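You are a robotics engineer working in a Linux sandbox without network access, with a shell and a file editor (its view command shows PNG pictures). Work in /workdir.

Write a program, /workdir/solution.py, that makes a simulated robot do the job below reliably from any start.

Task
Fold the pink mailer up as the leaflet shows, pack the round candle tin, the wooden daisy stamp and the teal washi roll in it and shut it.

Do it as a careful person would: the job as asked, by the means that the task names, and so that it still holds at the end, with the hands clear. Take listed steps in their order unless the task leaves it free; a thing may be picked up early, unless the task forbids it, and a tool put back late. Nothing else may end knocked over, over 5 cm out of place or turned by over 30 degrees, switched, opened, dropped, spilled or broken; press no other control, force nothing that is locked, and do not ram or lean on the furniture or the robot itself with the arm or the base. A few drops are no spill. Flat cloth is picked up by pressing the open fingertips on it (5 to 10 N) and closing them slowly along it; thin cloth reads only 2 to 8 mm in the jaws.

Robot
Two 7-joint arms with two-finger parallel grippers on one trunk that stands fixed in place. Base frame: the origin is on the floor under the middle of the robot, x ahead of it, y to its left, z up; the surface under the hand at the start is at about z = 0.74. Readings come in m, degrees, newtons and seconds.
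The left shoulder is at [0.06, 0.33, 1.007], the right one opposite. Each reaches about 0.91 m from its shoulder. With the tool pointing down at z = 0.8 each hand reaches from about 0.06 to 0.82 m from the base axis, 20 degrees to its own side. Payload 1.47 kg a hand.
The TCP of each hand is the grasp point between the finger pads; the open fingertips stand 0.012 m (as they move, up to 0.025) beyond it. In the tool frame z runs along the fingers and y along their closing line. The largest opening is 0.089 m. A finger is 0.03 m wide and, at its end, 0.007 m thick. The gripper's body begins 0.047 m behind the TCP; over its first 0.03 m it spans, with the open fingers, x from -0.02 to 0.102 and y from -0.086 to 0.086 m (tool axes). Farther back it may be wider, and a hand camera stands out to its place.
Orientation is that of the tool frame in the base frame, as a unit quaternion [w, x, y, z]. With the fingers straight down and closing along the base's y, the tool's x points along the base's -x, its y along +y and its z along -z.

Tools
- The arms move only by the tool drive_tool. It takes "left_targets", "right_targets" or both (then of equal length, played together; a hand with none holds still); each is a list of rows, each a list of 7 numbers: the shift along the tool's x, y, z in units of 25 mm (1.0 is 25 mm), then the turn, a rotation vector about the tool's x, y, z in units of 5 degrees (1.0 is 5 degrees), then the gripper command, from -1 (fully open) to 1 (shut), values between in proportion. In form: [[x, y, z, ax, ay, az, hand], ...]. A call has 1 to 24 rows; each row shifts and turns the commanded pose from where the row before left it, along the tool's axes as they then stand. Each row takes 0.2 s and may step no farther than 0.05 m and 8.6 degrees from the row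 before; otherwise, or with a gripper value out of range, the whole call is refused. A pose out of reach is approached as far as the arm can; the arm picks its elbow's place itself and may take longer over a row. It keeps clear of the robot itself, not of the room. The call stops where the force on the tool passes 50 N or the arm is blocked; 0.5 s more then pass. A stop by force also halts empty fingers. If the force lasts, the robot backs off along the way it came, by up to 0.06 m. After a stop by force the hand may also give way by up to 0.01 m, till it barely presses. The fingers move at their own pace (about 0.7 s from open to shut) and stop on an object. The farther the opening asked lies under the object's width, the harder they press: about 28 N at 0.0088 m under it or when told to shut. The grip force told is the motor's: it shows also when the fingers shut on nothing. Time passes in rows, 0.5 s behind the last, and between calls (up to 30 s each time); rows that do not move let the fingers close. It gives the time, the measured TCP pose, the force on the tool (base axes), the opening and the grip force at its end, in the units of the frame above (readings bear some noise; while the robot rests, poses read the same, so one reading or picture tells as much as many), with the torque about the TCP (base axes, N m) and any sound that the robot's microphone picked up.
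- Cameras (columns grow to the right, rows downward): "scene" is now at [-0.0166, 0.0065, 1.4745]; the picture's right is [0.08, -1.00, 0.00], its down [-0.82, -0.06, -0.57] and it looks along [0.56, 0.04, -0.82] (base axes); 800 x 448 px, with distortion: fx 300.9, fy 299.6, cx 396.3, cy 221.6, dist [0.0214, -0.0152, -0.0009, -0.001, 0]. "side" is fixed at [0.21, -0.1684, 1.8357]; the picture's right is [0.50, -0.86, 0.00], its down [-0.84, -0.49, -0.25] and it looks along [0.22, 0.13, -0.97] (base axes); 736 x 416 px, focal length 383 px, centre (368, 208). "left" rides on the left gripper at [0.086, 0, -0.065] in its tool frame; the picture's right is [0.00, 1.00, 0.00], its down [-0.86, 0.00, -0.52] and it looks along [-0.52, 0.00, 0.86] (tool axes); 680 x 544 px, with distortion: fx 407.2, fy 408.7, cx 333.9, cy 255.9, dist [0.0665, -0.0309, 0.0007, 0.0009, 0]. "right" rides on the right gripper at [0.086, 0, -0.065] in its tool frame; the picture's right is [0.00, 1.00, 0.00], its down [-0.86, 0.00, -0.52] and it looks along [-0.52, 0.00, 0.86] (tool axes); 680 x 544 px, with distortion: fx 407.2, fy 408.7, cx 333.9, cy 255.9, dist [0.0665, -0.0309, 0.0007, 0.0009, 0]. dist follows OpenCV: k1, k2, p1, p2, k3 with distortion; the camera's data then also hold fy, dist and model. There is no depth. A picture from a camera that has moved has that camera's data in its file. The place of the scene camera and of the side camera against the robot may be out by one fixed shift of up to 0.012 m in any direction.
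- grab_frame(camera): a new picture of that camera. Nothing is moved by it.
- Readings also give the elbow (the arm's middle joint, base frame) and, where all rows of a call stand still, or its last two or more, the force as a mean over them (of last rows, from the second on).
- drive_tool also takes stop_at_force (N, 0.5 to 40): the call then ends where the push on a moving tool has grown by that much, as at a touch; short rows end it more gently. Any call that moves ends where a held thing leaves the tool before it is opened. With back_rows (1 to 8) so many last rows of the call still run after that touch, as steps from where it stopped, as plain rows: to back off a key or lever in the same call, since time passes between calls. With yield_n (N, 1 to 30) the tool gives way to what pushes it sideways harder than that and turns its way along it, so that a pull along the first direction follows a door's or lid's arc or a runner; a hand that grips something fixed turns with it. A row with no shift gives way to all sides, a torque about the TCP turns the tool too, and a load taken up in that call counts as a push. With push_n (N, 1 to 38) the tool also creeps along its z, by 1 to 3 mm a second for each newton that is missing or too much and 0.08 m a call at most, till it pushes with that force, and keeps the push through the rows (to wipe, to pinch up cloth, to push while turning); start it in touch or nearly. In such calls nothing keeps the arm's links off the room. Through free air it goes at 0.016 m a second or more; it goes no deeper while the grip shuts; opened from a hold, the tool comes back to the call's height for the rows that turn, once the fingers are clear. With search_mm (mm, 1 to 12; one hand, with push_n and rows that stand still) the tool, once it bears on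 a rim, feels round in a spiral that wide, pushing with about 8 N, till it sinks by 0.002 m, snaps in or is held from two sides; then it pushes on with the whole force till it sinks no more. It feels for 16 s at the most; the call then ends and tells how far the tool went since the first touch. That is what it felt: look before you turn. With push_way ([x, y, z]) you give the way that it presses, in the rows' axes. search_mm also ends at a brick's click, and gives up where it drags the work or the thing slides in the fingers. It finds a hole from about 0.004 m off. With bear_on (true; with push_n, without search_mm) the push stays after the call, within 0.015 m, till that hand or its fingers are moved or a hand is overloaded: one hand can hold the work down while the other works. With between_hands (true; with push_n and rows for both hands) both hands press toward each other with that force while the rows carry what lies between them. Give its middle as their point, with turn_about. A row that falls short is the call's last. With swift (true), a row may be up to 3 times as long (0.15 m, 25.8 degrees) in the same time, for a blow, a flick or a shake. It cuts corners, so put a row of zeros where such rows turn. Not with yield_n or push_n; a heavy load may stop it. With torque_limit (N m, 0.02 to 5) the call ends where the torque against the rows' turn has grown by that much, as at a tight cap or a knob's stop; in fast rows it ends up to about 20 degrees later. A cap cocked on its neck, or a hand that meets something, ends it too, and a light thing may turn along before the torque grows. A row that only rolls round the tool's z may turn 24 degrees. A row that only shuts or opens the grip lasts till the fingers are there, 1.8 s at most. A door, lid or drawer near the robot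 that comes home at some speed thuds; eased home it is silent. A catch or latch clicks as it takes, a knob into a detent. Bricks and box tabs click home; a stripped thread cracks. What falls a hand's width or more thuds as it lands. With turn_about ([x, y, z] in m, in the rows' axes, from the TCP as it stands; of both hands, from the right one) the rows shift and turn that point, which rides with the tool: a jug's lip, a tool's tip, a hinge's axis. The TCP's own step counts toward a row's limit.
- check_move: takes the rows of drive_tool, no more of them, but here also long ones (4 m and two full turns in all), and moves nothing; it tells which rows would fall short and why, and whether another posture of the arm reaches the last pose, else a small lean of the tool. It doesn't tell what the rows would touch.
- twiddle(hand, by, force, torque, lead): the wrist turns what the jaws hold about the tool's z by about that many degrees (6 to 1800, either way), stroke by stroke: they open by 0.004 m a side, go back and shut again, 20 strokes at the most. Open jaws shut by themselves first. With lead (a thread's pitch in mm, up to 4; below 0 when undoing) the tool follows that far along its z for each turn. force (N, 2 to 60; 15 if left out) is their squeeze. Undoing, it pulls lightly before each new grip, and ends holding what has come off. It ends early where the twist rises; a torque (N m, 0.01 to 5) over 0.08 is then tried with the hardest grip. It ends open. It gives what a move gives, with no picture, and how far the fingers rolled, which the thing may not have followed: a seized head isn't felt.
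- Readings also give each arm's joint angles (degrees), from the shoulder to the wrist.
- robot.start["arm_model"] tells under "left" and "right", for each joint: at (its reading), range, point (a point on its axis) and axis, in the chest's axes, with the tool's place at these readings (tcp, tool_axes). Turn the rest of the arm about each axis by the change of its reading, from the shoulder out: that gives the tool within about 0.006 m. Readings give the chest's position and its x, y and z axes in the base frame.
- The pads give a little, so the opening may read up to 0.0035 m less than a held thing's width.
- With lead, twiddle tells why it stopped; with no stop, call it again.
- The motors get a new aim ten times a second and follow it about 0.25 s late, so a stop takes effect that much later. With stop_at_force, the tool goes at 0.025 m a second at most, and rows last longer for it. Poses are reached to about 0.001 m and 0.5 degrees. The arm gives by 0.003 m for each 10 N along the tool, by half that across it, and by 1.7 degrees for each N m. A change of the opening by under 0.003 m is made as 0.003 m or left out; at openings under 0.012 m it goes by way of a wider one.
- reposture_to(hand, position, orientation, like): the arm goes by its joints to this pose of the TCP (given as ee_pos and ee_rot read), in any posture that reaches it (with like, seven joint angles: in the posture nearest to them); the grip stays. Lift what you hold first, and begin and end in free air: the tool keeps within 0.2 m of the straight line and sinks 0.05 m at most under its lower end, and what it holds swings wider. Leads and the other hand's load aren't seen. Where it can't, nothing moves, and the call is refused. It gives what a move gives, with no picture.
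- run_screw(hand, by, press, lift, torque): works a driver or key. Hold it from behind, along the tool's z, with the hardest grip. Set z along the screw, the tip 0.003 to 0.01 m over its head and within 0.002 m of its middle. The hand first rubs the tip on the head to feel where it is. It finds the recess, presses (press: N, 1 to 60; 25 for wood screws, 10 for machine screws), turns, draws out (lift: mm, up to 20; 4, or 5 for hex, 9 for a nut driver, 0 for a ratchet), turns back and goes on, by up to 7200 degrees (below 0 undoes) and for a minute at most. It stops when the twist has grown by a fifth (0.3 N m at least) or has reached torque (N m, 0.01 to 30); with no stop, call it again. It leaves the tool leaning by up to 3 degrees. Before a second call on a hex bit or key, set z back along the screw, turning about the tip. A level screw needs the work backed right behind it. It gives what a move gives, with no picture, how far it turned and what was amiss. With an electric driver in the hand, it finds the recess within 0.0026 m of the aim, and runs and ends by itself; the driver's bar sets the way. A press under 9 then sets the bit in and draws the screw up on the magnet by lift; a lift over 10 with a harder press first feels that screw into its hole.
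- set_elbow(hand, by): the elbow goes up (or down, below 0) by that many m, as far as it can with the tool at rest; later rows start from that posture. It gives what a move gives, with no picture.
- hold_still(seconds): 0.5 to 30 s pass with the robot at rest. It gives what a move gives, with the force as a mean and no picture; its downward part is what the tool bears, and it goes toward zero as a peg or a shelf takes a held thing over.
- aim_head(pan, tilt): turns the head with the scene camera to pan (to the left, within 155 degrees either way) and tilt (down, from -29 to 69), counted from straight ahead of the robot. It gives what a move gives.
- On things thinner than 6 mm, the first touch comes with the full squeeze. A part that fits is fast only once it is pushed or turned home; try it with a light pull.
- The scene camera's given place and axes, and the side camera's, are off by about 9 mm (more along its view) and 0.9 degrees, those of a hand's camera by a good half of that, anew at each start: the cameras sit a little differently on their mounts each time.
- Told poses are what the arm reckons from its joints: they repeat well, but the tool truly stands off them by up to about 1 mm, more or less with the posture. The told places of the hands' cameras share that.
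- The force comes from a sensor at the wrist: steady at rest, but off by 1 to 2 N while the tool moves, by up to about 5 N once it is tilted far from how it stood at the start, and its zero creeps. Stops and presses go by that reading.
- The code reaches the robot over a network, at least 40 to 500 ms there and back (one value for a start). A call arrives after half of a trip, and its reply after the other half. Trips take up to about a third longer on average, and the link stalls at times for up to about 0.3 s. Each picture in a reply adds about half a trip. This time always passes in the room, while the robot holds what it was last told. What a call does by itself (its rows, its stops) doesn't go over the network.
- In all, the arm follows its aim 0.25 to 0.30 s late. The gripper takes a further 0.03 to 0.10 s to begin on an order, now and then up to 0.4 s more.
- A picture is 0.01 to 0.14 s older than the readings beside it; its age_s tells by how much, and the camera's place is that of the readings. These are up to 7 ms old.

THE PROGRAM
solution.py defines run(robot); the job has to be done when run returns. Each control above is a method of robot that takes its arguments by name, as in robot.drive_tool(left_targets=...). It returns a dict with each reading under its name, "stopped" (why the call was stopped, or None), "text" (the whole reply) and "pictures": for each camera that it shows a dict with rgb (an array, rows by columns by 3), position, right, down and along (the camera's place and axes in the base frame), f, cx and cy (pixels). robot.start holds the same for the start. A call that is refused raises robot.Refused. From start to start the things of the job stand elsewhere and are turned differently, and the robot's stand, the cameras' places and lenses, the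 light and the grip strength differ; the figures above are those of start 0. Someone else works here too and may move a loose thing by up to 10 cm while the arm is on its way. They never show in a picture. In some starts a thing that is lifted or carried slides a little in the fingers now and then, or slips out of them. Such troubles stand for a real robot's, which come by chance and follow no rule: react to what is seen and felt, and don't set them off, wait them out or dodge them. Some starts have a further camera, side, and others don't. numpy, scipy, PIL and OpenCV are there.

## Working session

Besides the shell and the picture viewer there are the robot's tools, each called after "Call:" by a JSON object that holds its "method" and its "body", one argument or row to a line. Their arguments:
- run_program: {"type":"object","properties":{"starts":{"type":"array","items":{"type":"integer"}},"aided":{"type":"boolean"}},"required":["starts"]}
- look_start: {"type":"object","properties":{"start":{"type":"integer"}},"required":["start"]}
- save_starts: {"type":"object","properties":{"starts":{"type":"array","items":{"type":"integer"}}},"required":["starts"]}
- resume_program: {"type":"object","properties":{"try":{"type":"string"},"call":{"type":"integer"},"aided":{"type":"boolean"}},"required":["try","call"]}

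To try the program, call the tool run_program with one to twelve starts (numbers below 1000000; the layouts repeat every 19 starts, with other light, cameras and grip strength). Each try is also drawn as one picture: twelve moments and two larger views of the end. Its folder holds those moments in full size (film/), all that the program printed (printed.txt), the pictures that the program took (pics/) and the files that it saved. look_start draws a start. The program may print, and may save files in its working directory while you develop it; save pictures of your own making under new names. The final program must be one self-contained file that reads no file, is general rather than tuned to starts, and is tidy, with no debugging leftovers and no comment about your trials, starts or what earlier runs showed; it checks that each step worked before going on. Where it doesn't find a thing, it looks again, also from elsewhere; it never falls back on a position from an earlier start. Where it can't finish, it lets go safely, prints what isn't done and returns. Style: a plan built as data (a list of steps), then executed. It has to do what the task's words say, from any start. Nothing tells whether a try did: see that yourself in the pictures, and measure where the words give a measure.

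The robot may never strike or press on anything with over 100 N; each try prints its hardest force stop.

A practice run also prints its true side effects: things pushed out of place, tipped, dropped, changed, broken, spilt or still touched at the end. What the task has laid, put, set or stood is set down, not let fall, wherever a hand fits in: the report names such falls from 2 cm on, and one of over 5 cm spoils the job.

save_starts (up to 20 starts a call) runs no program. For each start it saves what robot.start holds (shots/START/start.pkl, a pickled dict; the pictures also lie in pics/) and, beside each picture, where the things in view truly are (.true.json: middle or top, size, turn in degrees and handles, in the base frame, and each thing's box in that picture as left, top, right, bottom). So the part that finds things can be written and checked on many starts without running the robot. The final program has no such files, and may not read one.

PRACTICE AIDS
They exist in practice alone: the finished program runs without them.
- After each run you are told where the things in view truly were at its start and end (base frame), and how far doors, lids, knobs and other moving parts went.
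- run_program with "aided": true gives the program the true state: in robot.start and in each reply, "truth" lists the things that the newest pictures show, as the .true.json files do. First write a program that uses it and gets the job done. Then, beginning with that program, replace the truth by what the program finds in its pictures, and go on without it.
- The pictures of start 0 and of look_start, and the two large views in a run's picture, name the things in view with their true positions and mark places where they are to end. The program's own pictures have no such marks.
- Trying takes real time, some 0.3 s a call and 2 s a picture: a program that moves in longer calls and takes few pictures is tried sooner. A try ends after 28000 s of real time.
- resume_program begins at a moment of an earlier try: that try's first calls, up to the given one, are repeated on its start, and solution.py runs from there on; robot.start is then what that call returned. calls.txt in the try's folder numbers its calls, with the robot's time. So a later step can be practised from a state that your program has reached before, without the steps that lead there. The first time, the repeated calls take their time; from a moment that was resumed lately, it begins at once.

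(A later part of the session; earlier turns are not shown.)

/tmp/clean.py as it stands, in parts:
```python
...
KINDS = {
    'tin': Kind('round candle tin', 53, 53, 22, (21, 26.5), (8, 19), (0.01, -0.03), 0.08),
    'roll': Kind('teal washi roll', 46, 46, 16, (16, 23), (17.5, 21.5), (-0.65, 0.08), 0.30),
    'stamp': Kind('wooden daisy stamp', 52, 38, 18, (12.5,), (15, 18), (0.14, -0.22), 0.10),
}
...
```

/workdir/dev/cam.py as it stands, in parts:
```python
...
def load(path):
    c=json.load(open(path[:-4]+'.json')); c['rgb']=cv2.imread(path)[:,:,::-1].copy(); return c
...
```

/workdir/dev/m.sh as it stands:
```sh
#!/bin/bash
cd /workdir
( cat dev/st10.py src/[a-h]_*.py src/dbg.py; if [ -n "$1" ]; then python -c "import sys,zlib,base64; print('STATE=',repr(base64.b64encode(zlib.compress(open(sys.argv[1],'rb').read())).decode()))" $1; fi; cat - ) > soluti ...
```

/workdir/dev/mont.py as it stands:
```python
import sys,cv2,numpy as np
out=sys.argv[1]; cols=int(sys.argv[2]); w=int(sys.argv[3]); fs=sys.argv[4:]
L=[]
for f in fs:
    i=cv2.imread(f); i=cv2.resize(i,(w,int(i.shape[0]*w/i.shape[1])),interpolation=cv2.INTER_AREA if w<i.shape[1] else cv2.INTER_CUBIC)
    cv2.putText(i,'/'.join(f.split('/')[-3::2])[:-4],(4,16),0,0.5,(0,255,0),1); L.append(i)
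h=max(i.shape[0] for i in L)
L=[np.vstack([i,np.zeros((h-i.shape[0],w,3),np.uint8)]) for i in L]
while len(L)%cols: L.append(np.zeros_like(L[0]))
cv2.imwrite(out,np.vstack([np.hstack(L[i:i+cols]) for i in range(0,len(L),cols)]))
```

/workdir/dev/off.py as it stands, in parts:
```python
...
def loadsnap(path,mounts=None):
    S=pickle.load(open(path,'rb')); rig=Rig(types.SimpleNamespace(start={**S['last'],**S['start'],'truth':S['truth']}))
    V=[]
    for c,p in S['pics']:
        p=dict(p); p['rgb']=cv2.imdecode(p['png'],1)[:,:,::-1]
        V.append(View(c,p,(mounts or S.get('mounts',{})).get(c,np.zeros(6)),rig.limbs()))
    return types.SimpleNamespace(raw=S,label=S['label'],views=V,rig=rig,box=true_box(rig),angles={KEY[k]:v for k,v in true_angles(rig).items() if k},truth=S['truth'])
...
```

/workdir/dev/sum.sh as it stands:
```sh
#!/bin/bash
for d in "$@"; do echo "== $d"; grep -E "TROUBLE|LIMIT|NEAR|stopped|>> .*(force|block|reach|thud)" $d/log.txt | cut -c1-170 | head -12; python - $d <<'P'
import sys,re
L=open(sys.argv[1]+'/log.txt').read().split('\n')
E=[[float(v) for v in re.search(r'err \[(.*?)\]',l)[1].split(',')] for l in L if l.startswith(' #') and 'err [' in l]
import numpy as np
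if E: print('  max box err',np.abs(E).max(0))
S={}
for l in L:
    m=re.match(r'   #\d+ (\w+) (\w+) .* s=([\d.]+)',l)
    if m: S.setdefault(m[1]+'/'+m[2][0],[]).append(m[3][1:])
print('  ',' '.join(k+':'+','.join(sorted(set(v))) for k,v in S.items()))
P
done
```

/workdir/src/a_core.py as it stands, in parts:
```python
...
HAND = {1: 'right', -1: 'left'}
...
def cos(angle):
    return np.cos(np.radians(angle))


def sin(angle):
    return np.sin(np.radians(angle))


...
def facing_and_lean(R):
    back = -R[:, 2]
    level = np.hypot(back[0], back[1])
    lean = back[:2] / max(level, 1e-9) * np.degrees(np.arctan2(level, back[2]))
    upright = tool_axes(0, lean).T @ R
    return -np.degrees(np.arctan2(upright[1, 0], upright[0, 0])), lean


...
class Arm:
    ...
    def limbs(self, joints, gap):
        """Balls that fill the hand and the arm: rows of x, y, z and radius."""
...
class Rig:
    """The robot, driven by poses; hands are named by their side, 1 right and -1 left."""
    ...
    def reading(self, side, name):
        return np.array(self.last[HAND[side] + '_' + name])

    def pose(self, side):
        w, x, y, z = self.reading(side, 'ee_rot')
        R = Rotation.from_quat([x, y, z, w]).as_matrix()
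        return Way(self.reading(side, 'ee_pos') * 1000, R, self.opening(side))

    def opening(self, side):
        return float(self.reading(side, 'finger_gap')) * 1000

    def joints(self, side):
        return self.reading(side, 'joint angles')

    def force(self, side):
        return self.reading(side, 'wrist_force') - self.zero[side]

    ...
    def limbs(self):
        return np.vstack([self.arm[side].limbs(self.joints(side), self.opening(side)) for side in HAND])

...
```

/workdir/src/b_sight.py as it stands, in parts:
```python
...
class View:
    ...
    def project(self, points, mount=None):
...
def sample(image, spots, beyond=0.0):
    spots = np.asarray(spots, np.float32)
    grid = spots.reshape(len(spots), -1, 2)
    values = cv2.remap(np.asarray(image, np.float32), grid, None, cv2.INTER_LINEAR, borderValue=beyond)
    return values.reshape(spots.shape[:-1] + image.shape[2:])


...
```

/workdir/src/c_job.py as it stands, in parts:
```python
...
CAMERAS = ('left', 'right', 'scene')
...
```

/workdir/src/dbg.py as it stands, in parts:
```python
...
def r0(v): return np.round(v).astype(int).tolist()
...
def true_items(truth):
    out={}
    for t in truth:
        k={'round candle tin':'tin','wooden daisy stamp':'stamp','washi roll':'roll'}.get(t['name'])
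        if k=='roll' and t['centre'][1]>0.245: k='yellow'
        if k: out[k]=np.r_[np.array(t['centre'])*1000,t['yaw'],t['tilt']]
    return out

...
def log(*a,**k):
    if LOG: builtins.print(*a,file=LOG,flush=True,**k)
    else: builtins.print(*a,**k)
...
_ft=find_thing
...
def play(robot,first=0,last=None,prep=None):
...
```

```bash
cd /workdir; ls runs/097_start19 runs/097_start19/film; tail -32 runs/097_start22/calls.txt | tr '\n' ';'; echo; tail -60 runs/097_start19/calls.txt | tr '\n' ';'; ls runs/097_start19/pics | grep png | tail -30 | tr '\n' ' '; rm -f v/a.png; python3 dev/mont.py v/a.png 3 640 $(ls runs/097_start19/film/*.png | tail -3) $(ls runs/097_start22/film/*.png | tail -3)
```

```text
runs/097_start19:
calls.txt
film
film.png
pics
printed.txt
solution.py

runs/097_start19/film:
00_0s.png
01_80s.png
02_181s.png
03_280s.png
04_397s.png
05_483s.png
06_609s.png
07_684s.png
08_740s.png
09_796s.png
10_879s.png
11_1024s.png
374 665.9 s drive_tool;375 669.5 s hold_still;376 672.2 s drive_tool;377 674.0 s drive_tool;378 675.2 s drive_tool;379 677.0 s drive_tool;380 678.8 s drive_tool;381 684.1 s drive_tool;382 688.3 s drive_tool;383 688.4 s grab_frame;384 688.5 s grab_frame;385 688.6 s grab_frame;386 692.4 s drive_tool;387 695.0 s drive_tool;388 695.1 s grab_frame;389 695.1 s grab_frame;390 695.3 s grab_frame;391 698.6 s drive_tool;392 701.2 s drive_tool;393 701.2 s grab_frame;394 701.4 s grab_frame;395 701.5 s grab_frame;396 705.5 s drive_tool;397 708.1 s drive_tool;398 708.1 s grab_frame;399 708.2 s grab_frame;400 708.3 s grab_frame;401 711.7 s drive_tool;402 714.4 s drive_tool;403 714.5 s grab_frame;404 714.6 s grab_frame;405 714.7 s grab_frame;
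429 894.8 s drive_tool;430 896.2 s drive_tool;431 899.6 s drive_tool;432 902.6 s drive_tool;433 904.4 s drive_tool;434 907.9 s drive_tool;435 909.2 s drive_tool;436 911.0 s drive_tool;437 912.0 s drive_tool;438 914.3 s drive_tool;439 916.8 s drive_tool;440 920.7 s drive_tool;441 921.0 s grab_frame;442 922.8 s drive_tool;443 924.6 s drive_tool;444 926.6 s drive_tool;445 929.2 s drive_tool;446 932.2 s drive_tool;447 934.1 s drive_tool;448 937.7 s drive_tool;449 939.0 s drive_tool;450 940.8 s drive_tool;451 942.4 s drive_tool;452 944.6 s drive_tool;453 947.3 s drive_tool;454 951.3 s drive_tool;455 951.7 s grab_frame;456 953.5 s drive_tool;457 955.3 s drive_tool;458 957.3 s drive_tool;459 959.9 s drive_tool;460 963.0 s drive_tool;461 964.8 s drive_tool;462 968.4 s drive_tool;463 969.7 s drive_tool;464 971.5 s drive_tool;465 972.6 s drive_tool;466 974.9 s drive_tool;467 977.2 s drive_tool;468 981.9 s drive_tool;469 982.2 s grab_frame;470 984.0 s drive_tool;471 985.9 s drive_tool;472 988.6 s drive_tool;473 991.5 s drive_tool;474 994.5 s drive_tool;475 996.3 s drive_tool;476 999.8 s drive_tool;477 1001.1 s drive_tool;478 1002.9 s drive_tool;479 1004.2 s drive_tool;480 1006.4 s drive_tool;481 1012.0 s drive_tool;482 1016.9 s drive_tool;483 1018.3 s drive_tool;484 1020.7 s reposture_to;485 1021.9 s drive_tool;486 1022.2 s grab_frame;487 1022.7 s grab_frame;488 1023.2 s grab_frame;390_left.png 391_right.png 393_scene.png 396_left.png 397_scene.png 402_left.png 403_scene.png 414_left.png 415_right.png 416_scene.png 419_right.png 420_scene.png 425_right.png 426_scene.png 438_left.png 439_right.png 440_scene.png 442_right.png 447_left.png 448_scene.png 457_left.png 458_right.png 459_scene.png 462_left.png 476_left.png 491_left.png 506_left.png 523_left.png 524_right.png 525_scene.png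 
```

View /workdir/runs/097_start19/film.png

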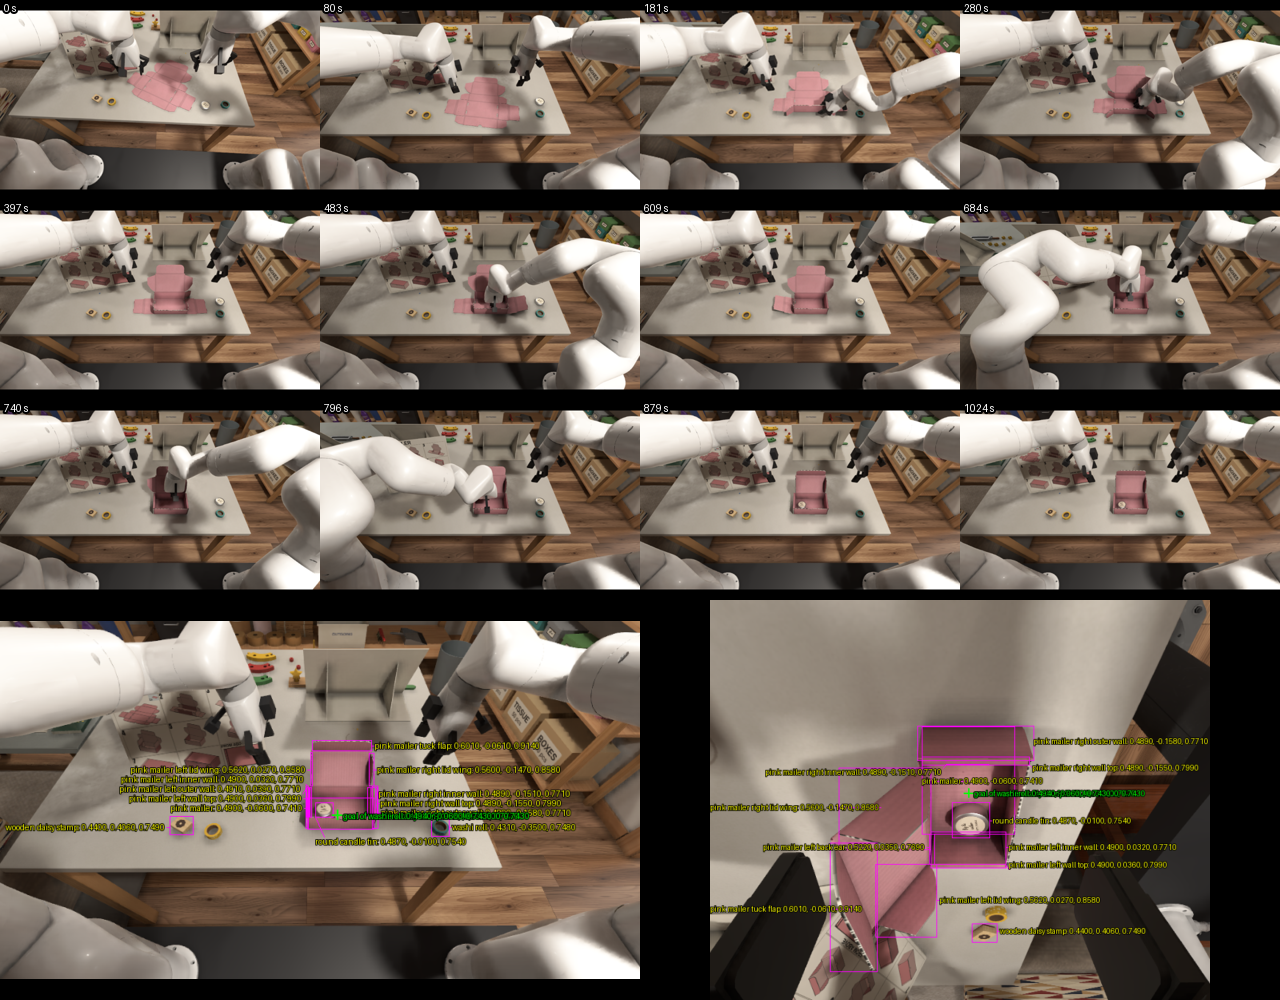

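```bash
cd /workdir; cat >> src/dbg.py <<'E'

_d3=Rig.drive
def _d4(s,ways,*a,**kw):
    before=dict(s.aim)
    try: _d3(s,ways,*a,**kw)
    except Stopped as e:
        if 'stop_at_force' not in kw:
            import traceback
            log('   STOP',s.robot.n,[f.name for f in traceback.extract_stack()][-7:-1],[l for l in s.last['text'].split('\n') if not l.startswith(('left_','right_','chest','head ','time'))])
            for h,p in ways.items():
                log('     ',HAND[h],'q',r0(s.joints(h)),'at',r0(s.pose(h).p),'F',r0(s.force(h)),'path',[(r0(w.p),round(facing_and_lean(w.R)[0]),r0(facing_and_lean(w.R)[1])) for w in [before[h]]+p[:8]])
        raise
Rig.drive=_d4
E
dev/m.sh <<'E'
def run(robot): play(robot)
E
python3 - <<'E'
import pickle
st=pickle.load(open('/workdir/shots/0/start.pkl','rb')); print(st['arm_model']['right']['range'], st['arm_model']['left']['range'])
E
```

```text
[[-175.0, 175.0], [-116.0, 118.0], [-175.0, 175.0], [-3.0, 181.0], [-175.0, 175.0], [-95.0, 178.0], [-175.0, 175.0]] [[-175.0, 175.0], [-116.0, 118.0], [-175.0, 175.0], [-3.0, 181.0], [-175.0, 175.0], [-95.0, 178.0], [-175.0, 175.0]]
```

Call:
{"method": "run_program", "body": {
  "starts": [22,23],
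  "aided": true
}}

```text
start 22: the program ran to its end; ended at 728 s after 413 calls; force stops 0; side effects: none; picture: runs/098_start22/film.png
truly, at the start (base frame, m): pink mailer middle [0.574, 0.062, 0.741], turned -80.0 degrees; round candle tin middle [0.734, -0.223, 0.751], turned 158.0 degrees; pink mailer inside top [0.578, 0.063, 0.743], turned -80.0 degrees; wooden daisy stamp middle [0.54, 0.435, 0.749], turned 167.0 degrees; washi roll middle [0.591, -0.33, 0.748], turned 46.0 degrees; pink mailer left front ear middle [0.471, 0.166, 0.741], turned to -0.0 degrees (shut 90.0, open 0.0); pink mailer left inner wall middle [0.542, 0.251, 0.741], turned to 0.0 degrees (shut 90.0, open 0.0); pink mailer left wall top middle [0.547, 0.219, 0.741], turned to 0.0 degrees (shut 90.0, open 0.0); pink mailer left outer wall middle [0.553, 0.188, 0.741], turned to -0.0 degrees (shut 90.0, open 0.0); washi roll middle [0.52, 0.36, 0.748], turned 0.0 degrees; pink mailer front wall middle [0.49, 0.047, 0.741], turned to 0.0 degrees (shut 90.0, open 0.0); pink mailer left back ear middle [0.637, 0.194, 0.741], turned to 0.0 degrees (shut 90.0, open 0.0); pink mailer right front ear middle [0.512, -0.07, 0.741], turned to -0.0 degrees (shut 90.0, open 0.0); pink mailer back wall middle [0.659, 0.077, 0.741], turned to -0.0 degrees (shut 90.0, open 0.0); pink mailer right inner wall middle [0.607, -0.127, 0.741], turned to 0.0 degrees (shut 90.0, open 0.0); pink mailer right wall top middle [0.601, -0.096, 0.741], turned to 0.0 degrees (shut 90.0, open 0.0)
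truly, at the end (base frame, m): pink mailer middle [0.49, -0.004, 0.741], turned -91.0 degrees; round candle tin middle [0.734, -0.223, 0.751], turned 158.0 degrees; pink mailer inside top [0.494, -0.005, 0.743], turned -91.0 degrees; wooden daisy stamp middle [0.54, 0.435, 0.749], turned 167.0 degrees; washi roll middle [0.591, -0.33, 0.748], turned 46.0 degrees; pink mailer right lid wing middle [0.559, -0.093, 0.858], turned to 88.5 degrees (shut 90.0, open 0.0); pink mailer left lid wing middle [0.562, 0.082, 0.858], turned to 89.1 degrees (shut 90.0, open 0.0); pink mailer left wall top middle [0.491, 0.091, 0.8], turned to 89.7 degrees (shut 90.0, open 0.0); pink mailer right wall top middle [0.488, -0.1, 0.799], turned to 91.6 degrees (shut 90.0, open 0.0); pink mailer tuck flap middle [0.6, -0.006, 0.915], turned to 51.9 degrees (shut 90.0, open 0.0); pink mailer left outer wall middle [0.491, 0.094, 0.771], turned to 89.5 degrees (shut 90.0, open 0.0); pink mailer right outer wall middle [0.488, -0.103, 0.771], turned to 89.5 degrees (shut 90.0, open 0.0); pink mailer left back ear middle [0.523, 0.09, 0.77], turned to 89.5 degrees (shut 90.0, open 0.0); pink mailer left inner wall middle [0.491, 0.087, 0.771], turned to 89.6 degrees (shut 90.0, open 0.0); pink mailer right back ear middle [0.52, -0.1, 0.77], turned to 89.5 degrees (shut 90.0, open 0.0); pink mailer right inner wall middle [0.488, -0.096, 0.771], turned to 87.7 degrees (shut 90.0, open 0.0)
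truly, parts that move: pink mailer left front ear turns from 90 (shut) to 0 (open) degrees: -0 at the start, -73.3 to 158.4 on the way, 89.5 at the end; pink mailer left inner wall turns from 90 (shut) to 0 (open) degrees: 0 at the start, 0 to 109.5 on the way, 89.6 at the end; pink mailer left wall top turns from 90 (shut) to 0 (open) degrees: 0 at the start, 0 to 99.5 on the way, 89.7 at the end; pink mailer left outer wall turns from 90 (shut) to 0 (open) degrees: -0 at the start, -0 to 90.4 on the way, 89.5 at the end; pink mailer front wall turns from 90 (shut) to 0 (open) degrees: 0 at the start, 0 to 159.7 on the way, 89.9 at the end; pink mailer left back ear turns from 90 (shut) to 0 (open) degrees: 0 at the start, -66.7 to 168 on the way, 89.5 at the end; pink mailer right front ear turns from 90 (shut) to 0 (open) degrees: -0 at the start, -73.3 to 157.3 on the way, 89.5 at the end; pink mailer back wall turns from 90 (shut) to 0 (open) degrees: -0 at the start, -0 to 157.3 on the way, 89.2 at the end
pack the round candle tin: out of reach
   (call 394 )
pack the round candle tin: not so yet
pack the round candle tin: out of reach
   (call 399 )
pack the round candle tin: not so yet
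pack the round candle tin: out of reach
   (call 404 )
pack the round candle tin: not so yet
pack the round candle tin: out of reach
   (call 409 )
pack the round candle tin: not so yet
FAILED at pack the round candle tin call 413

start 23: the program ran to its end; ended at 947 s after 523 calls; force stops 0; side effects: none; picture: runs/098_start23/film.png
truly, at the start (base frame, m): pink mailer middle [0.635, 0.1, 0.741], turned 151.0 degrees; round candle tin middle [0.426, -0.18, 0.751], turned 122.0 degrees; pink mailer inside top [0.633, 0.097, 0.743], turned 151.0 degrees; wooden daisy stamp middle [0.605, 0.437, 0.749], turned -54.0 degrees; washi roll middle [0.596, -0.3, 0.748], turned -70.0 degrees; pink mailer tuck flap middle [0.512, -0.117, 0.741], turned to -0.0 degrees (shut 90.0, open 0.0); pink mailer right inner wall middle [0.468, 0.194, 0.741], turned to 0.0 degrees (shut 90.0, open 0.0); pink mailer right wall top middle [0.496, 0.179, 0.741], turned to 0.0 degrees (shut 90.0, open 0.0); pink mailer lid middle [0.552, -0.047, 0.741], turned to -0.0 degrees (shut 90.0, open 0.0); pink mailer right lid wing middle [0.457, 0.005, 0.741], turned to 0.0 degrees (shut 90.0, open 0.0); pink mailer right outer wall middle [0.524, 0.163, 0.741], turned to -0.0 degrees (shut 90.0, open 0.0); pink mailer right back ear middle [0.489, 0.086, 0.741], turned to 0.0 degrees (shut 90.0, open 0.0); pink mailer right front ear middle [0.572, 0.232, 0.741], turned to -0.0 degrees (shut 90.0, open 0.0); pink mailer left lid wing middle [0.646, -0.101, 0.741], turned to 0.0 degrees (shut 90.0, open 0.0); washi roll middle [0.47, 0.41, 0.748], turned 0.0 degrees; pink mailer back wall middle [0.593, 0.026, 0.741], turned to -0.0 degrees (shut 90.0, open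 0.0)
truly, at the end (base frame, m): pink mailer middle [0.501, 0.0, 0.741], turned -90.0 degrees; round candle tin middle [0.497, 0.049, 0.754], turned 63.0 degrees; pink mailer inside top [0.505, 0.0, 0.743], turned -90.0 degrees; wooden daisy stamp middle [0.497, 0.0, 0.752], turned 0.0 degrees; washi roll middle [0.497, -0.055, 0.751], turned -130.0 degrees; pink mailer right wall top middle [0.5, -0.095, 0.799], turned to 91.0 degrees (shut 90.0, open 0.0); pink mailer left wall top middle [0.501, 0.095, 0.799], turned to 93.7 degrees (shut 90.0, open 0.0); pink mailer right lid wing middle [0.501, -0.087, 0.776], turned to 89.0 degrees (shut 90.0, open 0.0); pink mailer right outer wall middle [0.5, -0.098, 0.771], turned to 89.5 degrees (shut 90.0, open 0.0); pink mailer left lid wing middle [0.502, 0.087, 0.776], turned to 89.5 degrees (shut 90.0, open 0.0); pink mailer left outer wall middle [0.501, 0.099, 0.771], turned to 89.5 degrees (shut 90.0, open 0.0); pink mailer right back ear middle [0.531, -0.095, 0.769], turned to 89.5 degrees (shut 90.0, open 0.0); pink mailer right inner wall middle [0.5, -0.091, 0.771], turned to 88.3 degrees (shut 90.0, open 0.0); pink mailer left back ear middle [0.532, 0.095, 0.769], turned to 89.5 degrees (shut 90.0, open 0.0); pink mailer left inner wall middle [0.501, 0.092, 0.771], turned to 85.6 degrees (shut 90.0, open 0.0); pink mailer left front ear middle [0.469, 0.095, 0.769], turned to 89.5 degrees (shut 90.0, open 0.0)
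truly, parts that move: pink mailer tuck flap turns from 90 (shut) to 0 (open) degrees: -0 at the start, -0 to 108.3 on the way, 88.3 at the end; pink mailer right inner wall turns from 90 (shut) to 0 (open) degrees: 0 at the start, 0 to 110.1 on the way, 88.3 at the end; pink mailer right wall top turns from 90 (shut) to 0 (open) degrees: 0 at the start, 0 to 92 on the way, 91 at the end; pink mailer lid turns from 90 (shut) to 0 (open) degrees: -0 at the start, -66.1 to 91.2 on the way, 91.2 at the end; pink mailer right lid wing turns from 90 (shut) to 0 (open) degrees: 0 at the start, 0 to 172 on the way, 89 at the end; pink mailer right outer wall turns from 90 (shut) to 0 (open) degrees: -0 at the start, -0 to 90.4 on the way, 89.5 at the end; pink mailer right back ear turns from 90 (shut) to 0 (open) degrees: 0 at the start, -67.4 to 156.8 on the way, 89.5 at the end; pink mailer right front ear turns from 90 (shut) to 0 (open) degrees: -0 at the start, -77.2 to 156.3 on the way, 89.5 at the end
ALL DONE
```

```bash
cd /workdir; grep -A1 "STOP" runs/098_start22/log.txt | head -4 | cut -c1-1100; grep "tin " runs/098_start22/log.txt | head -3;  dev/sum.sh runs/098_start23; sed -n '/ 3 crease/,/ 5 fold/p' runs/098_start23/log.txt | cut -c1-150; grep -n "" runs/097_start23/calls.txt | sed -n 95,175p | cut -d: -f2 | sed 's/ s drive_tool/d/; s/ s grab_frame/G/' | tr '\n' ';'
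```

```text
   STOP 394 ['execute', 'attempt', 'act', 'pack', 'hover_over', 'travel'] ['right hand out of reach, approached as far as the arm can: row 11 (row 11: the arm is stretched; short by 0.018 m and 0.0 degrees)', "right joints allow a turn about the tool's z of: [100.0, -250.0]"]
      right q [6, 59, -19, 25, 16, 97, 74] at [743, -306, 988] F [0, 0, -1] path [([511, -196, 999], -90, [0, -12]), ([511, -196, 999], -90, [0, -12]), ([681, -219, 998], -86, [0, -9]), ([722, -253, 997], -83, [0, -6]), ([723, -282, 996], -79, [0, -3]), ([724, -306, 995], -75, [0, 0]), ([1189, -290, 831], -75, [0, 0])]
--
   STOP 399 ['execute', 'attempt', 'act', 'pack', 'hover_over', 'travel'] ['right hand out of reach, approached as far as the arm can: row 11 (row 11: the arm is stretched; short by 0.019 m and 0.0 degrees)', "right joints allow a turn about the tool's z of: [100.0, -250.0]"]
   #17 tin scene [1189, -290, 740] s=0.46 ('err', [455, -67, 0], '')
   #398 tin left [434, 35, 740] s=0.02 ('err', [-300, 258, 0], '')
   #398 tin right [410, 33, 740] s=0.04 ('err', [-324, 256, 0], '')
== runs/098_start23
  max box err [1.9 2.5 1. ]
   tin/s:.51 roll/s:.51 stamp/s:.86 tin/r:.52,.61,.65,.79,.80 tin/l:.56,.58 stamp/l:.44,.84 stamp/r:.86 roll/r:.28,.83 roll/l:.79,.81
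#101 3 crease the back wall
 #104 [457, 10, -90] err [1.6, -0.4, 0.3]  
 #110 [457, 10, -90] err [1.8, -0.4, 0.3]  
 #123 [496, 2, -90] err [0.5, -2.4, -0.2]  ~B=17 ~floor=16
#123 4 fold up the back wall
 #127 [496, 2, -90] err [0.9, -2.5, -0.2] B=16 
 #133 [493, 2, -90] err [1.3, 0.3, -0.1]  
 #154 [493, 3, -91] err [1.0, -0.1, 0.7] eLB=-37 eRB=-37 lid=-33 ~B=91 ~floor=0
#154 5 fold in the left front ear
95 164.0d;96 165.5d;97 167.9d;98 170.3d;99 171.8d;100 174.0d;101 175.3d;102 180.3d;103 182.0d;104 185.4d;105 186.5d;106 188.5 s reposture_to;107 189.5d;108 189.6G;109 189.8G;110 189.9G;111 193.0d;112 193.1G;113 193.2G;114 194.9d;115 196.1d;116 197.8d;117 198.8d;118 198.9G;119 199.1G;120 202.2d;121 203.6d;122 204.9d;123 209.7d;124 211.4d;125 214.0d;126 216.9d;127 217.9d;128 221.6d;129 223.4d;130 223.5G;131 223.7G;132 223.9G;133 229.9d;134 234.0d;135 234.1G;136 234.3G;137 236.0d;138 237.2d;139 239.2d;140 240.1d;141 240.2G;142 240.3G;143 245.8d;144 252.1d;145 253.2d;146 254.2d;147 256.3d;148 257.7d;149 261.4d;150 266.8d;151 271.4d;152 271.5G;153 271.7G;154 271.9G;155 278.7d;156 282.9d;157 282.9G;158 283.1G;159 284.8d;160 286.0d;161 288.1d;162 289.1d;163 289.2G;164 289.4G;165 293.4d;166 298.8d;167 301.3d;168 303.5d;169 305.0d;170 308.6 s hold_still;171 310.8d;172 313.1d;173 314.5d;174 315.6d;175 319.2 s hold_still;
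```

```bash
cd /workdir; ls runs/098_start22/pics | grep scene.png | head -4; python3 - <<'E'
import glob,json
for f in sorted(glob.glob('/workdir/runs/097_start23/pics/1[3-8]*.json')):
    j=json.load(open(f)); print(f[-14:-5], j.get('time_s',j.get('time')), end='; ')
E
cat dev/item.py | head -30
```

```text
000_scene.png
006_scene.png
021_scene.png
027_scene.png
131_right None; 132_scene None; 137_right None; 138_scene None; /151_left None; 152_right None; 153_scene None; 156_right None; 157_scene None; 162_right None; 163_scene None; /175_left None; 176_right None; 177_scene None; 180_right None; 181_scene None; 186_right None; 187_scene None; exec(open('/workdir/dev/off.py').read())
ims=[]
for f in sys.argv[1:]:
    f,_,cam=f.partition(':'); s=loadsnap(f); R=s.raw; v=[v for v in s.views if v.name==cam][0] if cam else s.views[-1]; k=KINDS[R['name']]
    t=_ft(v,k,R['middle'],R['reach'],R['base']); im=v.rgb[:,:,::-1].astype(np.uint8).copy(); im[v.hidden]=im[v.hidden]*0.7+np.array([60,0,0])
    a=np.radians(np.arange(0,360,10)); ring=lambda r:t.p+np.c_[r*np.cos(a),r*np.sin(a),0*a+k.height]
    for r in k.rings: cv2.polylines(im,[np.int32(v.project(ring(r)))],True,(255,255,0),1)
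    sp=v.project(ring(np.mean(k.face))); print(f,r0(t.p),round(t.score,2),'tint',np.round([np.median(sample(v.red,sp)),np.median(sample(v.blue,sp))],2),'rgb',np.median(sample(v.rgb,sp),0))
    ims.append(cv2.resize(im,None,fx=400/im.shape[0],fy=400/im.shape[0]))
cv2.imwrite('/workdir/v/a.png',np.hstack(ims))
```

```bash
cd /workdir; rm -f v/a.png; python3 dev/mont.py v/a.png 3 640 runs/098_start22/pics/021_scene.png runs/097_start23/pics/{153_scene,157_scene,163_scene,162_right,176_right}.png; cat dev/off.py | head -30
```

```text
import sys,glob,pickle,time,types
OFFLINE=True
for f in ['dev/st10.py','src/a_core.py']+sorted(glob.glob('/workdir/src/b_*.py'))+sorted(glob.glob('/workdir/src/[c-h]_*.py'))+['src/dbg.py']: exec(open(f if f[0]=='/' else '/workdir/'+f).read())
def loadsnap(path,mounts=None):
    S=pickle.load(open(path,'rb')); rig=Rig(types.SimpleNamespace(start={**S['last'],**S['start'],'truth':S['truth']}))
    V=[]
    for c,p in S['pics']:
        p=dict(p); p['rgb']=cv2.imdecode(p['png'],1)[:,:,::-1]
        V.append(View(c,p,(mounts or S.get('mounts',{})).get(c,np.zeros(6)),rig.limbs()))
    return types.SimpleNamespace(raw=S,label=S['label'],views=V,rig=rig,box=true_box(rig),angles={KEY[k]:v for k,v in true_angles(rig).items() if k},truth=S['truth'])
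def draw(v,box,angles,leeway=3,z=1):
    im=v.rgb[:,:,::-1].astype(np.uint8).copy(); im[v.hidden]=im[v.hidden]*0.6+np.array([60,0,0])
    im=cv2.resize(im,None,fx=z,fy=z,interpolation=cv2.INTER_CUBIC)
    for f in faces_of(box,angles)[1::2]: cv2.polylines(im,[np.round(((v.project(f)+.5)*z-.5)*8).astype(np.int32)],True,(255,255,0),1,cv2.LINE_AA,3)
    if leeway:
        m=match_outline(v,box,angles,leeway)
        for t in m.target: cv2.circle(im,tuple(np.round((t+.5)*z-.5).astype(int).tolist()),1,(0,160,0),-1)
    return im
def loadstart(n):
    S=pickle.load(open(f'/workdir/shots/{n}/start.pkl','rb')); rig=Rig(types.SimpleNamespace(start=S)); T={}
    import json
    for c in S['pictures']:
        for t in json.load(open(f'/workdir/shots/{n}/pics/000_{c}.true.json'))['things']: T[(t['name'],tuple(t.get('centre',[0])))]=t
    rig.last['truth']=list(T.values())
    return types.SimpleNamespace(views=[View(c,p,np.zeros(6),rig.limbs()) for c,p in S['pictures'].items()],rig=rig,box=true_box(rig),angles={},truth=list(T.values()))
```

View /workdir/v/a.png

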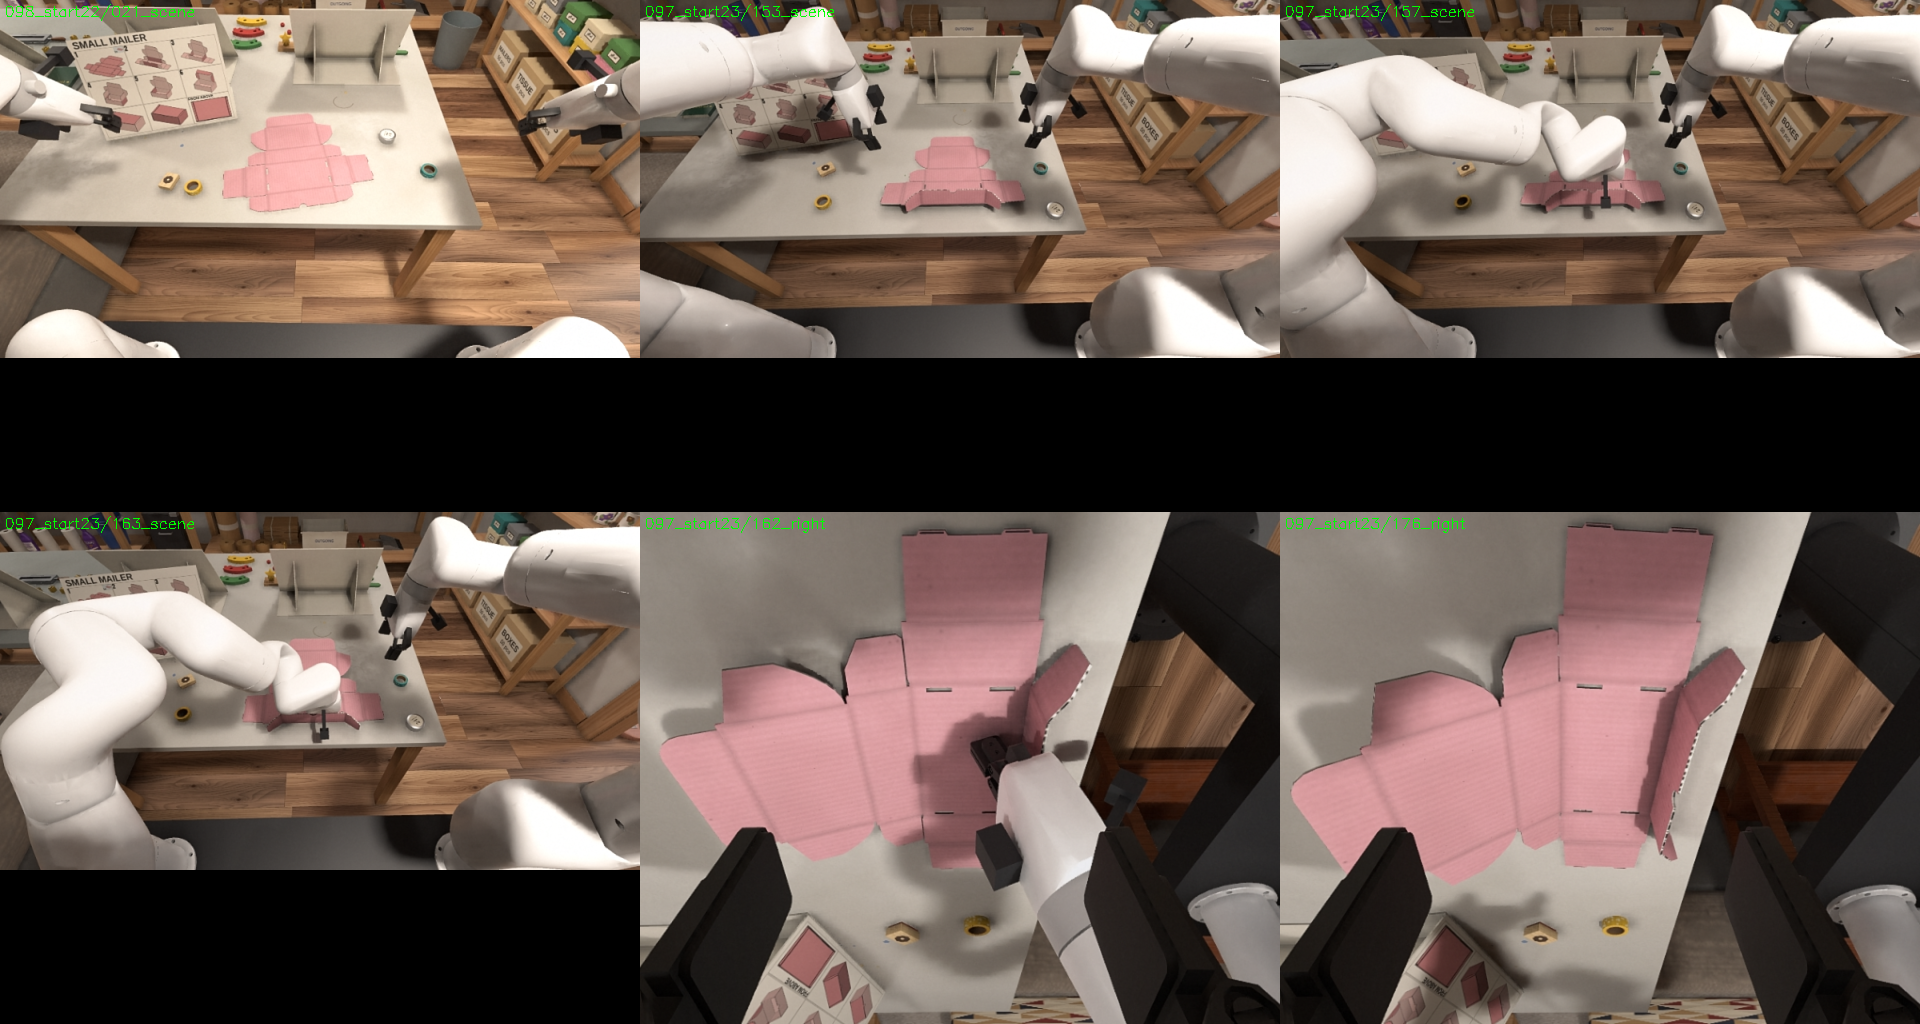

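```bash
cd /workdir; dev/m.sh <<'E'
def run(robot):
    rig=Rig(robot)
    print([l for l in rig.last['text'].split('\n') if not l.startswith(('left_','right_','chest','head '))])
    for h in HAND: print(HAND[h],r0(rig.joints(h)),r0(rig.pose(h).p),[r0(v) for v in facing_and_lean(rig.pose(h).R)],r0(rig.force(h)),r0(rig.reading(h,'elbow')*1000))
    a,c=[rig.arm[h].limbs(rig.joints(h),rig.opening(h)) for h in HAND]
    D=np.linalg.norm(a[:,None,:3]-c[None,:,:3],axis=2)-a[:,None,3]-c[None,:,3]; print('near',round(D.min()),np.unravel_index(D.argmin(),D.shape),len(a))
    for c in CAMERAS: robot.grab_frame(camera=c)
E
cat > /tmp/t.py <<'E'
exec(open('/workdir/dev/off.py').read())
import glob
for f in sorted(glob.glob('/workdir/runs/098_start22/item01*.pkl')):
    s=loadsnap(f); R=s.raw; v=s.views[-1]; T=true_items(s.truth)
    for n in KINDS:
        t=_ft(v,KINDS[n],T[n][:3],20); a=np.radians(np.arange(0,360,10)); k=KINDS[n]
        sp=v.project(t.p+np.c_[14*np.cos(a),14*np.sin(a),0*a+k.height])
        print(n,r0(t.p-T[n][:3]),round(t.score,2),round(_ft(v,k,T[n][:3],200).score,2),np.round([np.median(sample(v.red,sp)),np.median(sample(v.blue,sp))],2),np.median(sample(v.rgb,sp),0))
E
python3 /tmp/t.py
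```

```text
tin [-2, -5, -11] 0.44 0.44 [-0.07  0.06] [255.      254.39258 243.65332]
roll [-5, -3, -8] 0.56 0.54 [-0.03 -0.15] [90.99219  77.046875 51.734375]
stamp [3, 2, -9] 0.87 0.86 [ 0.1  -0.17] [195.34766 164.0293  122.74609]
```

Call:
{"method": "resume_program", "body": {
  "try": "097_start23",
  "call": 145
}}

```text
start 23: the program ran to its end; ended at 254 s after 3 calls; force stops 1, the hardest at 50 N; side effects: wj mailer is still touched; wj mailer lid is still touched; picture: runs/099_start23/film.png
truly, at the start (base frame, m): pink mailer middle [0.635, 0.1, 0.741], turned 151.0 degrees; round candle tin middle [0.426, -0.18, 0.751], turned 122.0 degrees; pink mailer inside top [0.633, 0.097, 0.743], turned 151.0 degrees; wooden daisy stamp middle [0.605, 0.437, 0.749], turned -54.0 degrees; washi roll middle [0.596, -0.3, 0.748], turned -70.0 degrees; pink mailer tuck flap middle [0.512, -0.117, 0.741], turned to -0.0 degrees (shut 90.0, open 0.0); pink mailer right inner wall middle [0.468, 0.194, 0.741], turned to 0.0 degrees (shut 90.0, open 0.0); pink mailer right wall top middle [0.496, 0.179, 0.741], turned to 0.0 degrees (shut 90.0, open 0.0); pink mailer lid middle [0.552, -0.047, 0.741], turned to -0.0 degrees (shut 90.0, open 0.0); pink mailer right lid wing middle [0.457, 0.005, 0.741], turned to 0.0 degrees (shut 90.0, open 0.0); pink mailer right outer wall middle [0.524, 0.163, 0.741], turned to -0.0 degrees (shut 90.0, open 0.0); pink mailer right back ear middle [0.489, 0.086, 0.741], turned to 0.0 degrees (shut 90.0, open 0.0); pink mailer right front ear middle [0.572, 0.232, 0.741], turned to -0.0 degrees (shut 90.0, open 0.0); pink mailer left lid wing middle [0.646, -0.101, 0.741], turned to 0.0 degrees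 (shut 90.0, open 0.0); washi roll middle [0.47, 0.41, 0.748], turned 0.0 degrees; pink mailer back wall middle [0.593, 0.026, 0.741], turned to -0.0 degrees (shut 90.0, open 0.0)
truly, at the end (base frame, m): pink mailer middle [0.49, 0.003, 0.744], turned -91.0 degrees; round candle tin middle [0.423, -0.307, 0.751], turned 122.0 degrees; pink mailer inside top [0.494, 0.003, 0.746], turned -91.0 degrees; wooden daisy stamp middle [0.605, 0.437, 0.749], turned -54.0 degrees; washi roll middle [0.596, -0.3, 0.748], turned -70.0 degrees; pink mailer right lid wing middle [0.551, -0.107, 0.86], turned to 1.3 degrees (shut 90.0, open 0.0); pink mailer front wall middle [0.43, 0.004, 0.77], turned to 85.2 degrees (shut 90.0, open 0.0); pink mailer back wall middle [0.55, 0.002, 0.775], turned to 81.2 degrees (shut 90.0, open 0.0); pink mailer right front ear middle [0.413, -0.111, 0.767], turned to -37.3 degrees (shut 90.0, open 0.0); pink mailer lid middle [0.553, 0.001, 0.859], turned to 5.9 degrees (shut 90.0, open 0.0); pink mailer right outer wall middle [0.488, -0.125, 0.744], turned to 0.7 degrees (shut 90.0, open 0.0); pink mailer tuck flap middle [0.554, 0.001, 0.939], turned to 0.0 degrees (shut 90.0, open 0.0); pink mailer right back ear middle [0.547, -0.118, 0.774], turned to 0.1 degrees (shut 90.0, open 0.0); pink mailer right wall top middle [0.487, -0.157, 0.745], turned to 0.0 degrees (shut 90.0, open 0.0); pink mailer left front ear middle [0.417, 0.119, 0.767], turned to -37.6 degrees (shut 90.0, open 0.0); pink mailer left outer wall middle [0.493, 0.13, 0.744], turned to 0.6 degrees (shut 90.0, open 0.0)
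truly, parts that move: pink mailer tuck flap turns from 90 (shut) to 0 (open) degrees: -0 at the start, -0 to -0 on the way, 0 at the end; pink mailer right inner wall turns from 90 (shut) to 0 (open) degrees: 0 at the start, 0 to 0 on the way, 0 at the end; pink mailer right wall top turns from 90 (shut) to 0 (open) degrees: 0 at the start, 0 to 0 on the way, 0 at the end; pink mailer lid turns from 90 (shut) to 0 (open) degrees: -0 at the start, -0.2 to 9.1 on the way, 5.9 at the end; pink mailer right lid wing turns from 90 (shut) to 0 (open) degrees: 0 at the start, 0 to 1.3 on the way, 1.3 at the end; pink mailer right outer wall turns from 90 (shut) to 0 (open) degrees: -0 at the start, -0 to 1.6 on the way, 0.7 at the end; pink mailer right back ear turns from 90 (shut) to 0 (open) degrees: 0 at the start, 0 to 0.1 on the way, 0.1 at the end; pink mailer right front ear turns from 90 (shut) to 0 (open) degrees: -0 at the start, -76.4 to -0 on the way, -37.3 at the end
['time: 253.2', "right joints allow a turn about the tool's z of: [190.0, -220.0]", 'stops so far: 1, the hardest at 50 N', 'stopped in row 3 (left hand): the force on the tool passed its limit at 50 N (the readings are from after the stop); the commanded pose is now the measured one']
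right [-21, 34, 38, 100, 24, 61, 0] [573, -93, 887] [1, [15, -38]] [1, 0, 0] [256, -369, 1227]
left [43, 25, -1, 124, -40, 20, -100] [468, -26, 773] [-179, [-21, 1]] [-1, 1, 3] [186, 213, 1250]
near 76 (np.int64(26), np.int64(0)) 67
```

Call:
{"method": "resume_program", "body": {
  "try": "097_start23",
  "call": 144
}}

```text
start 23: the program ran to its end; ended at 253 s after 3 calls; force stops 0; side effects: wj mailer is still touched; wj mailer lid is still touched; wj mailer right dust is still touched; picture: runs/100_start23/film.png
truly, at the start (base frame, m): pink mailer middle [0.635, 0.1, 0.741], turned 151.0 degrees; round candle tin middle [0.426, -0.18, 0.751], turned 122.0 degrees; pink mailer inside top [0.633, 0.097, 0.743], turned 151.0 degrees; wooden daisy stamp middle [0.605, 0.437, 0.749], turned -54.0 degrees; washi roll middle [0.596, -0.3, 0.748], turned -70.0 degrees; pink mailer tuck flap middle [0.512, -0.117, 0.741], turned to -0.0 degrees (shut 90.0, open 0.0); pink mailer right inner wall middle [0.468, 0.194, 0.741], turned to 0.0 degrees (shut 90.0, open 0.0); pink mailer right wall top middle [0.496, 0.179, 0.741], turned to 0.0 degrees (shut 90.0, open 0.0); pink mailer lid middle [0.552, -0.047, 0.741], turned to -0.0 degrees (shut 90.0, open 0.0); pink mailer right lid wing middle [0.457, 0.005, 0.741], turned to 0.0 degrees (shut 90.0, open 0.0); pink mailer right outer wall middle [0.524, 0.163, 0.741], turned to -0.0 degrees (shut 90.0, open 0.0); pink mailer right back ear middle [0.489, 0.086, 0.741], turned to 0.0 degrees (shut 90.0, open 0.0); pink mailer right front ear middle [0.572, 0.232, 0.741], turned to -0.0 degrees (shut 90.0, open 0.0); pink mailer left lid wing middle [0.646, -0.101, 0.741],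 turned to 0.0 degrees (shut 90.0, open 0.0); washi roll middle [0.47, 0.41, 0.748], turned 0.0 degrees; pink mailer back wall middle [0.593, 0.026, 0.741], turned to -0.0 degrees (shut 90.0, open 0.0)
truly, at the end (base frame, m): pink mailer middle [0.491, 0.003, 0.741], turned -90.0 degrees; round candle tin middle [0.423, -0.307, 0.751], turned 122.0 degrees; pink mailer inside top [0.495, 0.003, 0.743], turned -90.0 degrees; wooden daisy stamp middle [0.605, 0.437, 0.749], turned -54.0 degrees; washi roll middle [0.596, -0.3, 0.748], turned -70.0 degrees; pink mailer front wall middle [0.433, 0.003, 0.77], turned to 85.2 degrees (shut 90.0, open 0.0); pink mailer right lid wing middle [0.561, -0.105, 0.854], turned to 1.3 degrees (shut 90.0, open 0.0); pink mailer back wall middle [0.554, 0.003, 0.77], turned to 78.8 degrees (shut 90.0, open 0.0); pink mailer right front ear middle [0.417, -0.111, 0.768], turned to -37.3 degrees (shut 90.0, open 0.0); pink mailer right outer wall middle [0.491, -0.124, 0.742], turned to 0.5 degrees (shut 90.0, open 0.0); pink mailer tuck flap middle [0.565, 0.003, 0.933], turned to 0.0 degrees (shut 90.0, open 0.0); pink mailer lid middle [0.561, 0.003, 0.853], turned to 8.9 degrees (shut 90.0, open 0.0); pink mailer right back ear middle [0.553, -0.117, 0.769], turned to 0.1 degrees (shut 90.0, open 0.0); pink mailer right wall top middle [0.491, -0.157, 0.742], turned to 0.0 degrees (shut 90.0, open 0.0); pink mailer left front ear middle [0.418, 0.118, 0.768], turned to -37.6 degrees (shut 90.0, open 0.0); pink mailer left outer wall middle [0.492, 0.131, 0.742], turned to 0.5 degrees (shut 90.0, open 0.0)
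truly, parts that move: pink mailer tuck flap turns from 90 (shut) to 0 (open) degrees: -0 at the start, -0 to -0 on the way, 0 at the end; pink mailer right inner wall turns from 90 (shut) to 0 (open) degrees: 0 at the start, 0 to 0 on the way, 0 at the end; pink mailer right wall top turns from 90 (shut) to 0 (open) degrees: 0 at the start, 0 to 0 on the way, 0 at the end; pink mailer lid turns from 90 (shut) to 0 (open) degrees: -0 at the start, -0.2 to 9.1 on the way, 8.9 at the end; pink mailer right lid wing turns from 90 (shut) to 0 (open) degrees: 0 at the start, 0 to 1.3 on the way, 1.3 at the end; pink mailer right outer wall turns from 90 (shut) to 0 (open) degrees: -0 at the start, -0 to 1.6 on the way, 0.5 at the end; pink mailer right back ear turns from 90 (shut) to 0 (open) degrees: 0 at the start, 0 to 0.1 on the way, 0.1 at the end; pink mailer right front ear turns from 90 (shut) to 0 (open) degrees: -0 at the start, -76.4 to -0 on the way, -37.3 at the end
['time: 252.1', "right joints allow a turn about the tool's z of: [190.0, -220.0]"]
right [-23, 30, 40, 104, 27, 55, -5] [582, -100, 898] [1, [8, -39]] [2, -2, 1] [240, -371, 1241]
left [44, 25, -2, 124, -41, 19, -100] [469, -26, 771] [-179, [-21, 1]] [-1, 1, 30] [186, 212, 1249]
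near 89 (np.int64(26), np.int64(0)) 67
```

```bash
cd /workdir; cat > /tmp/t.py <<'E'
import glob,pickle,re,numpy as np
for d in sorted(glob.glob('/workdir/runs/09[235678]_*')):
    best=None
    for f in sorted(glob.glob(d+'/look*.pkl')):
        S=pickle.load(open(f,'rb'))
        if S['label'].startswith('4 ') and S['last']['left_ee_pos'][2]<0.8: best=S
    if best: L=best['last']; print(d[-11:],np.round(L['left_joint angles']).astype(int),np.round(L['left_wrist_force']),np.round(np.array(L['left_ee_pos'])*1000))
E
python3 /tmp/t.py
```

```text
092_start11 [  48   33    0  112  -37   25 -100] [ 1.  1. 29.] [470. -99. 770.]
/092_start5 [  60   26  -18  125  -24   15 -112] [ 2.  1. 28.] [469. -28. 771.]
/092_start6 [  68   31  -22  119  -14   17 -117] [ 2.  0. 28.] [471. -66. 770.]
/092_start7 [  77   31  -32  124    3   14 -132] [ 2. -0. 27.] [470. -38. 771.]
/092_start8 [  60   26  -17  125  -24   15 -112] [ 2. -1. 29.] [470. -28. 770.]
093_start12 [  80   30  -36  128   10   12 -140] [ 2.  1. 28.] [471. -12. 770.]
093_start13 [ 46  32   3 111 -39  26 -98] [ 1.  0. 29.] [469. -99. 771.]
093_start14 [  54   32   -6  112  -30   24 -104] [ 2. -0. 28.] [469. -98. 771.]
093_start15 [  62   31  -22  120  -10   15 -127] [ 0.  0. 29.] [506. -27. 770.]
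093_start16 [  45   24   -5  126  -40   16 -103] [ 2.  1. 28.] [470. -14. 771.]
095_start17 [  66   31  -20  118  -16   18 -115] [ 2. -0. 27.] [468. -72. 771.]
095_start18 [  49   36   -4  106  -29   25 -109] [ 1.  1. 28.] [507. -98. 771.]
/096_start2 [  64   29  -26  126   -6   11 -132] [ 4.  2. 29.] [507.   6. 770.]
/096_start9 [ 39  24   0 127 -46  18 -97] [ 1. -0. 30.] [468.  -6. 771.]
098_start22 [  75   29  -31  127    0   13 -131] [ 1.  2. 29.] [468. -28. 770.]
098_start23 [  44   26   -2  124  -40   18 -101] [ 2. -0. 28.] [470. -27. 771.]
```

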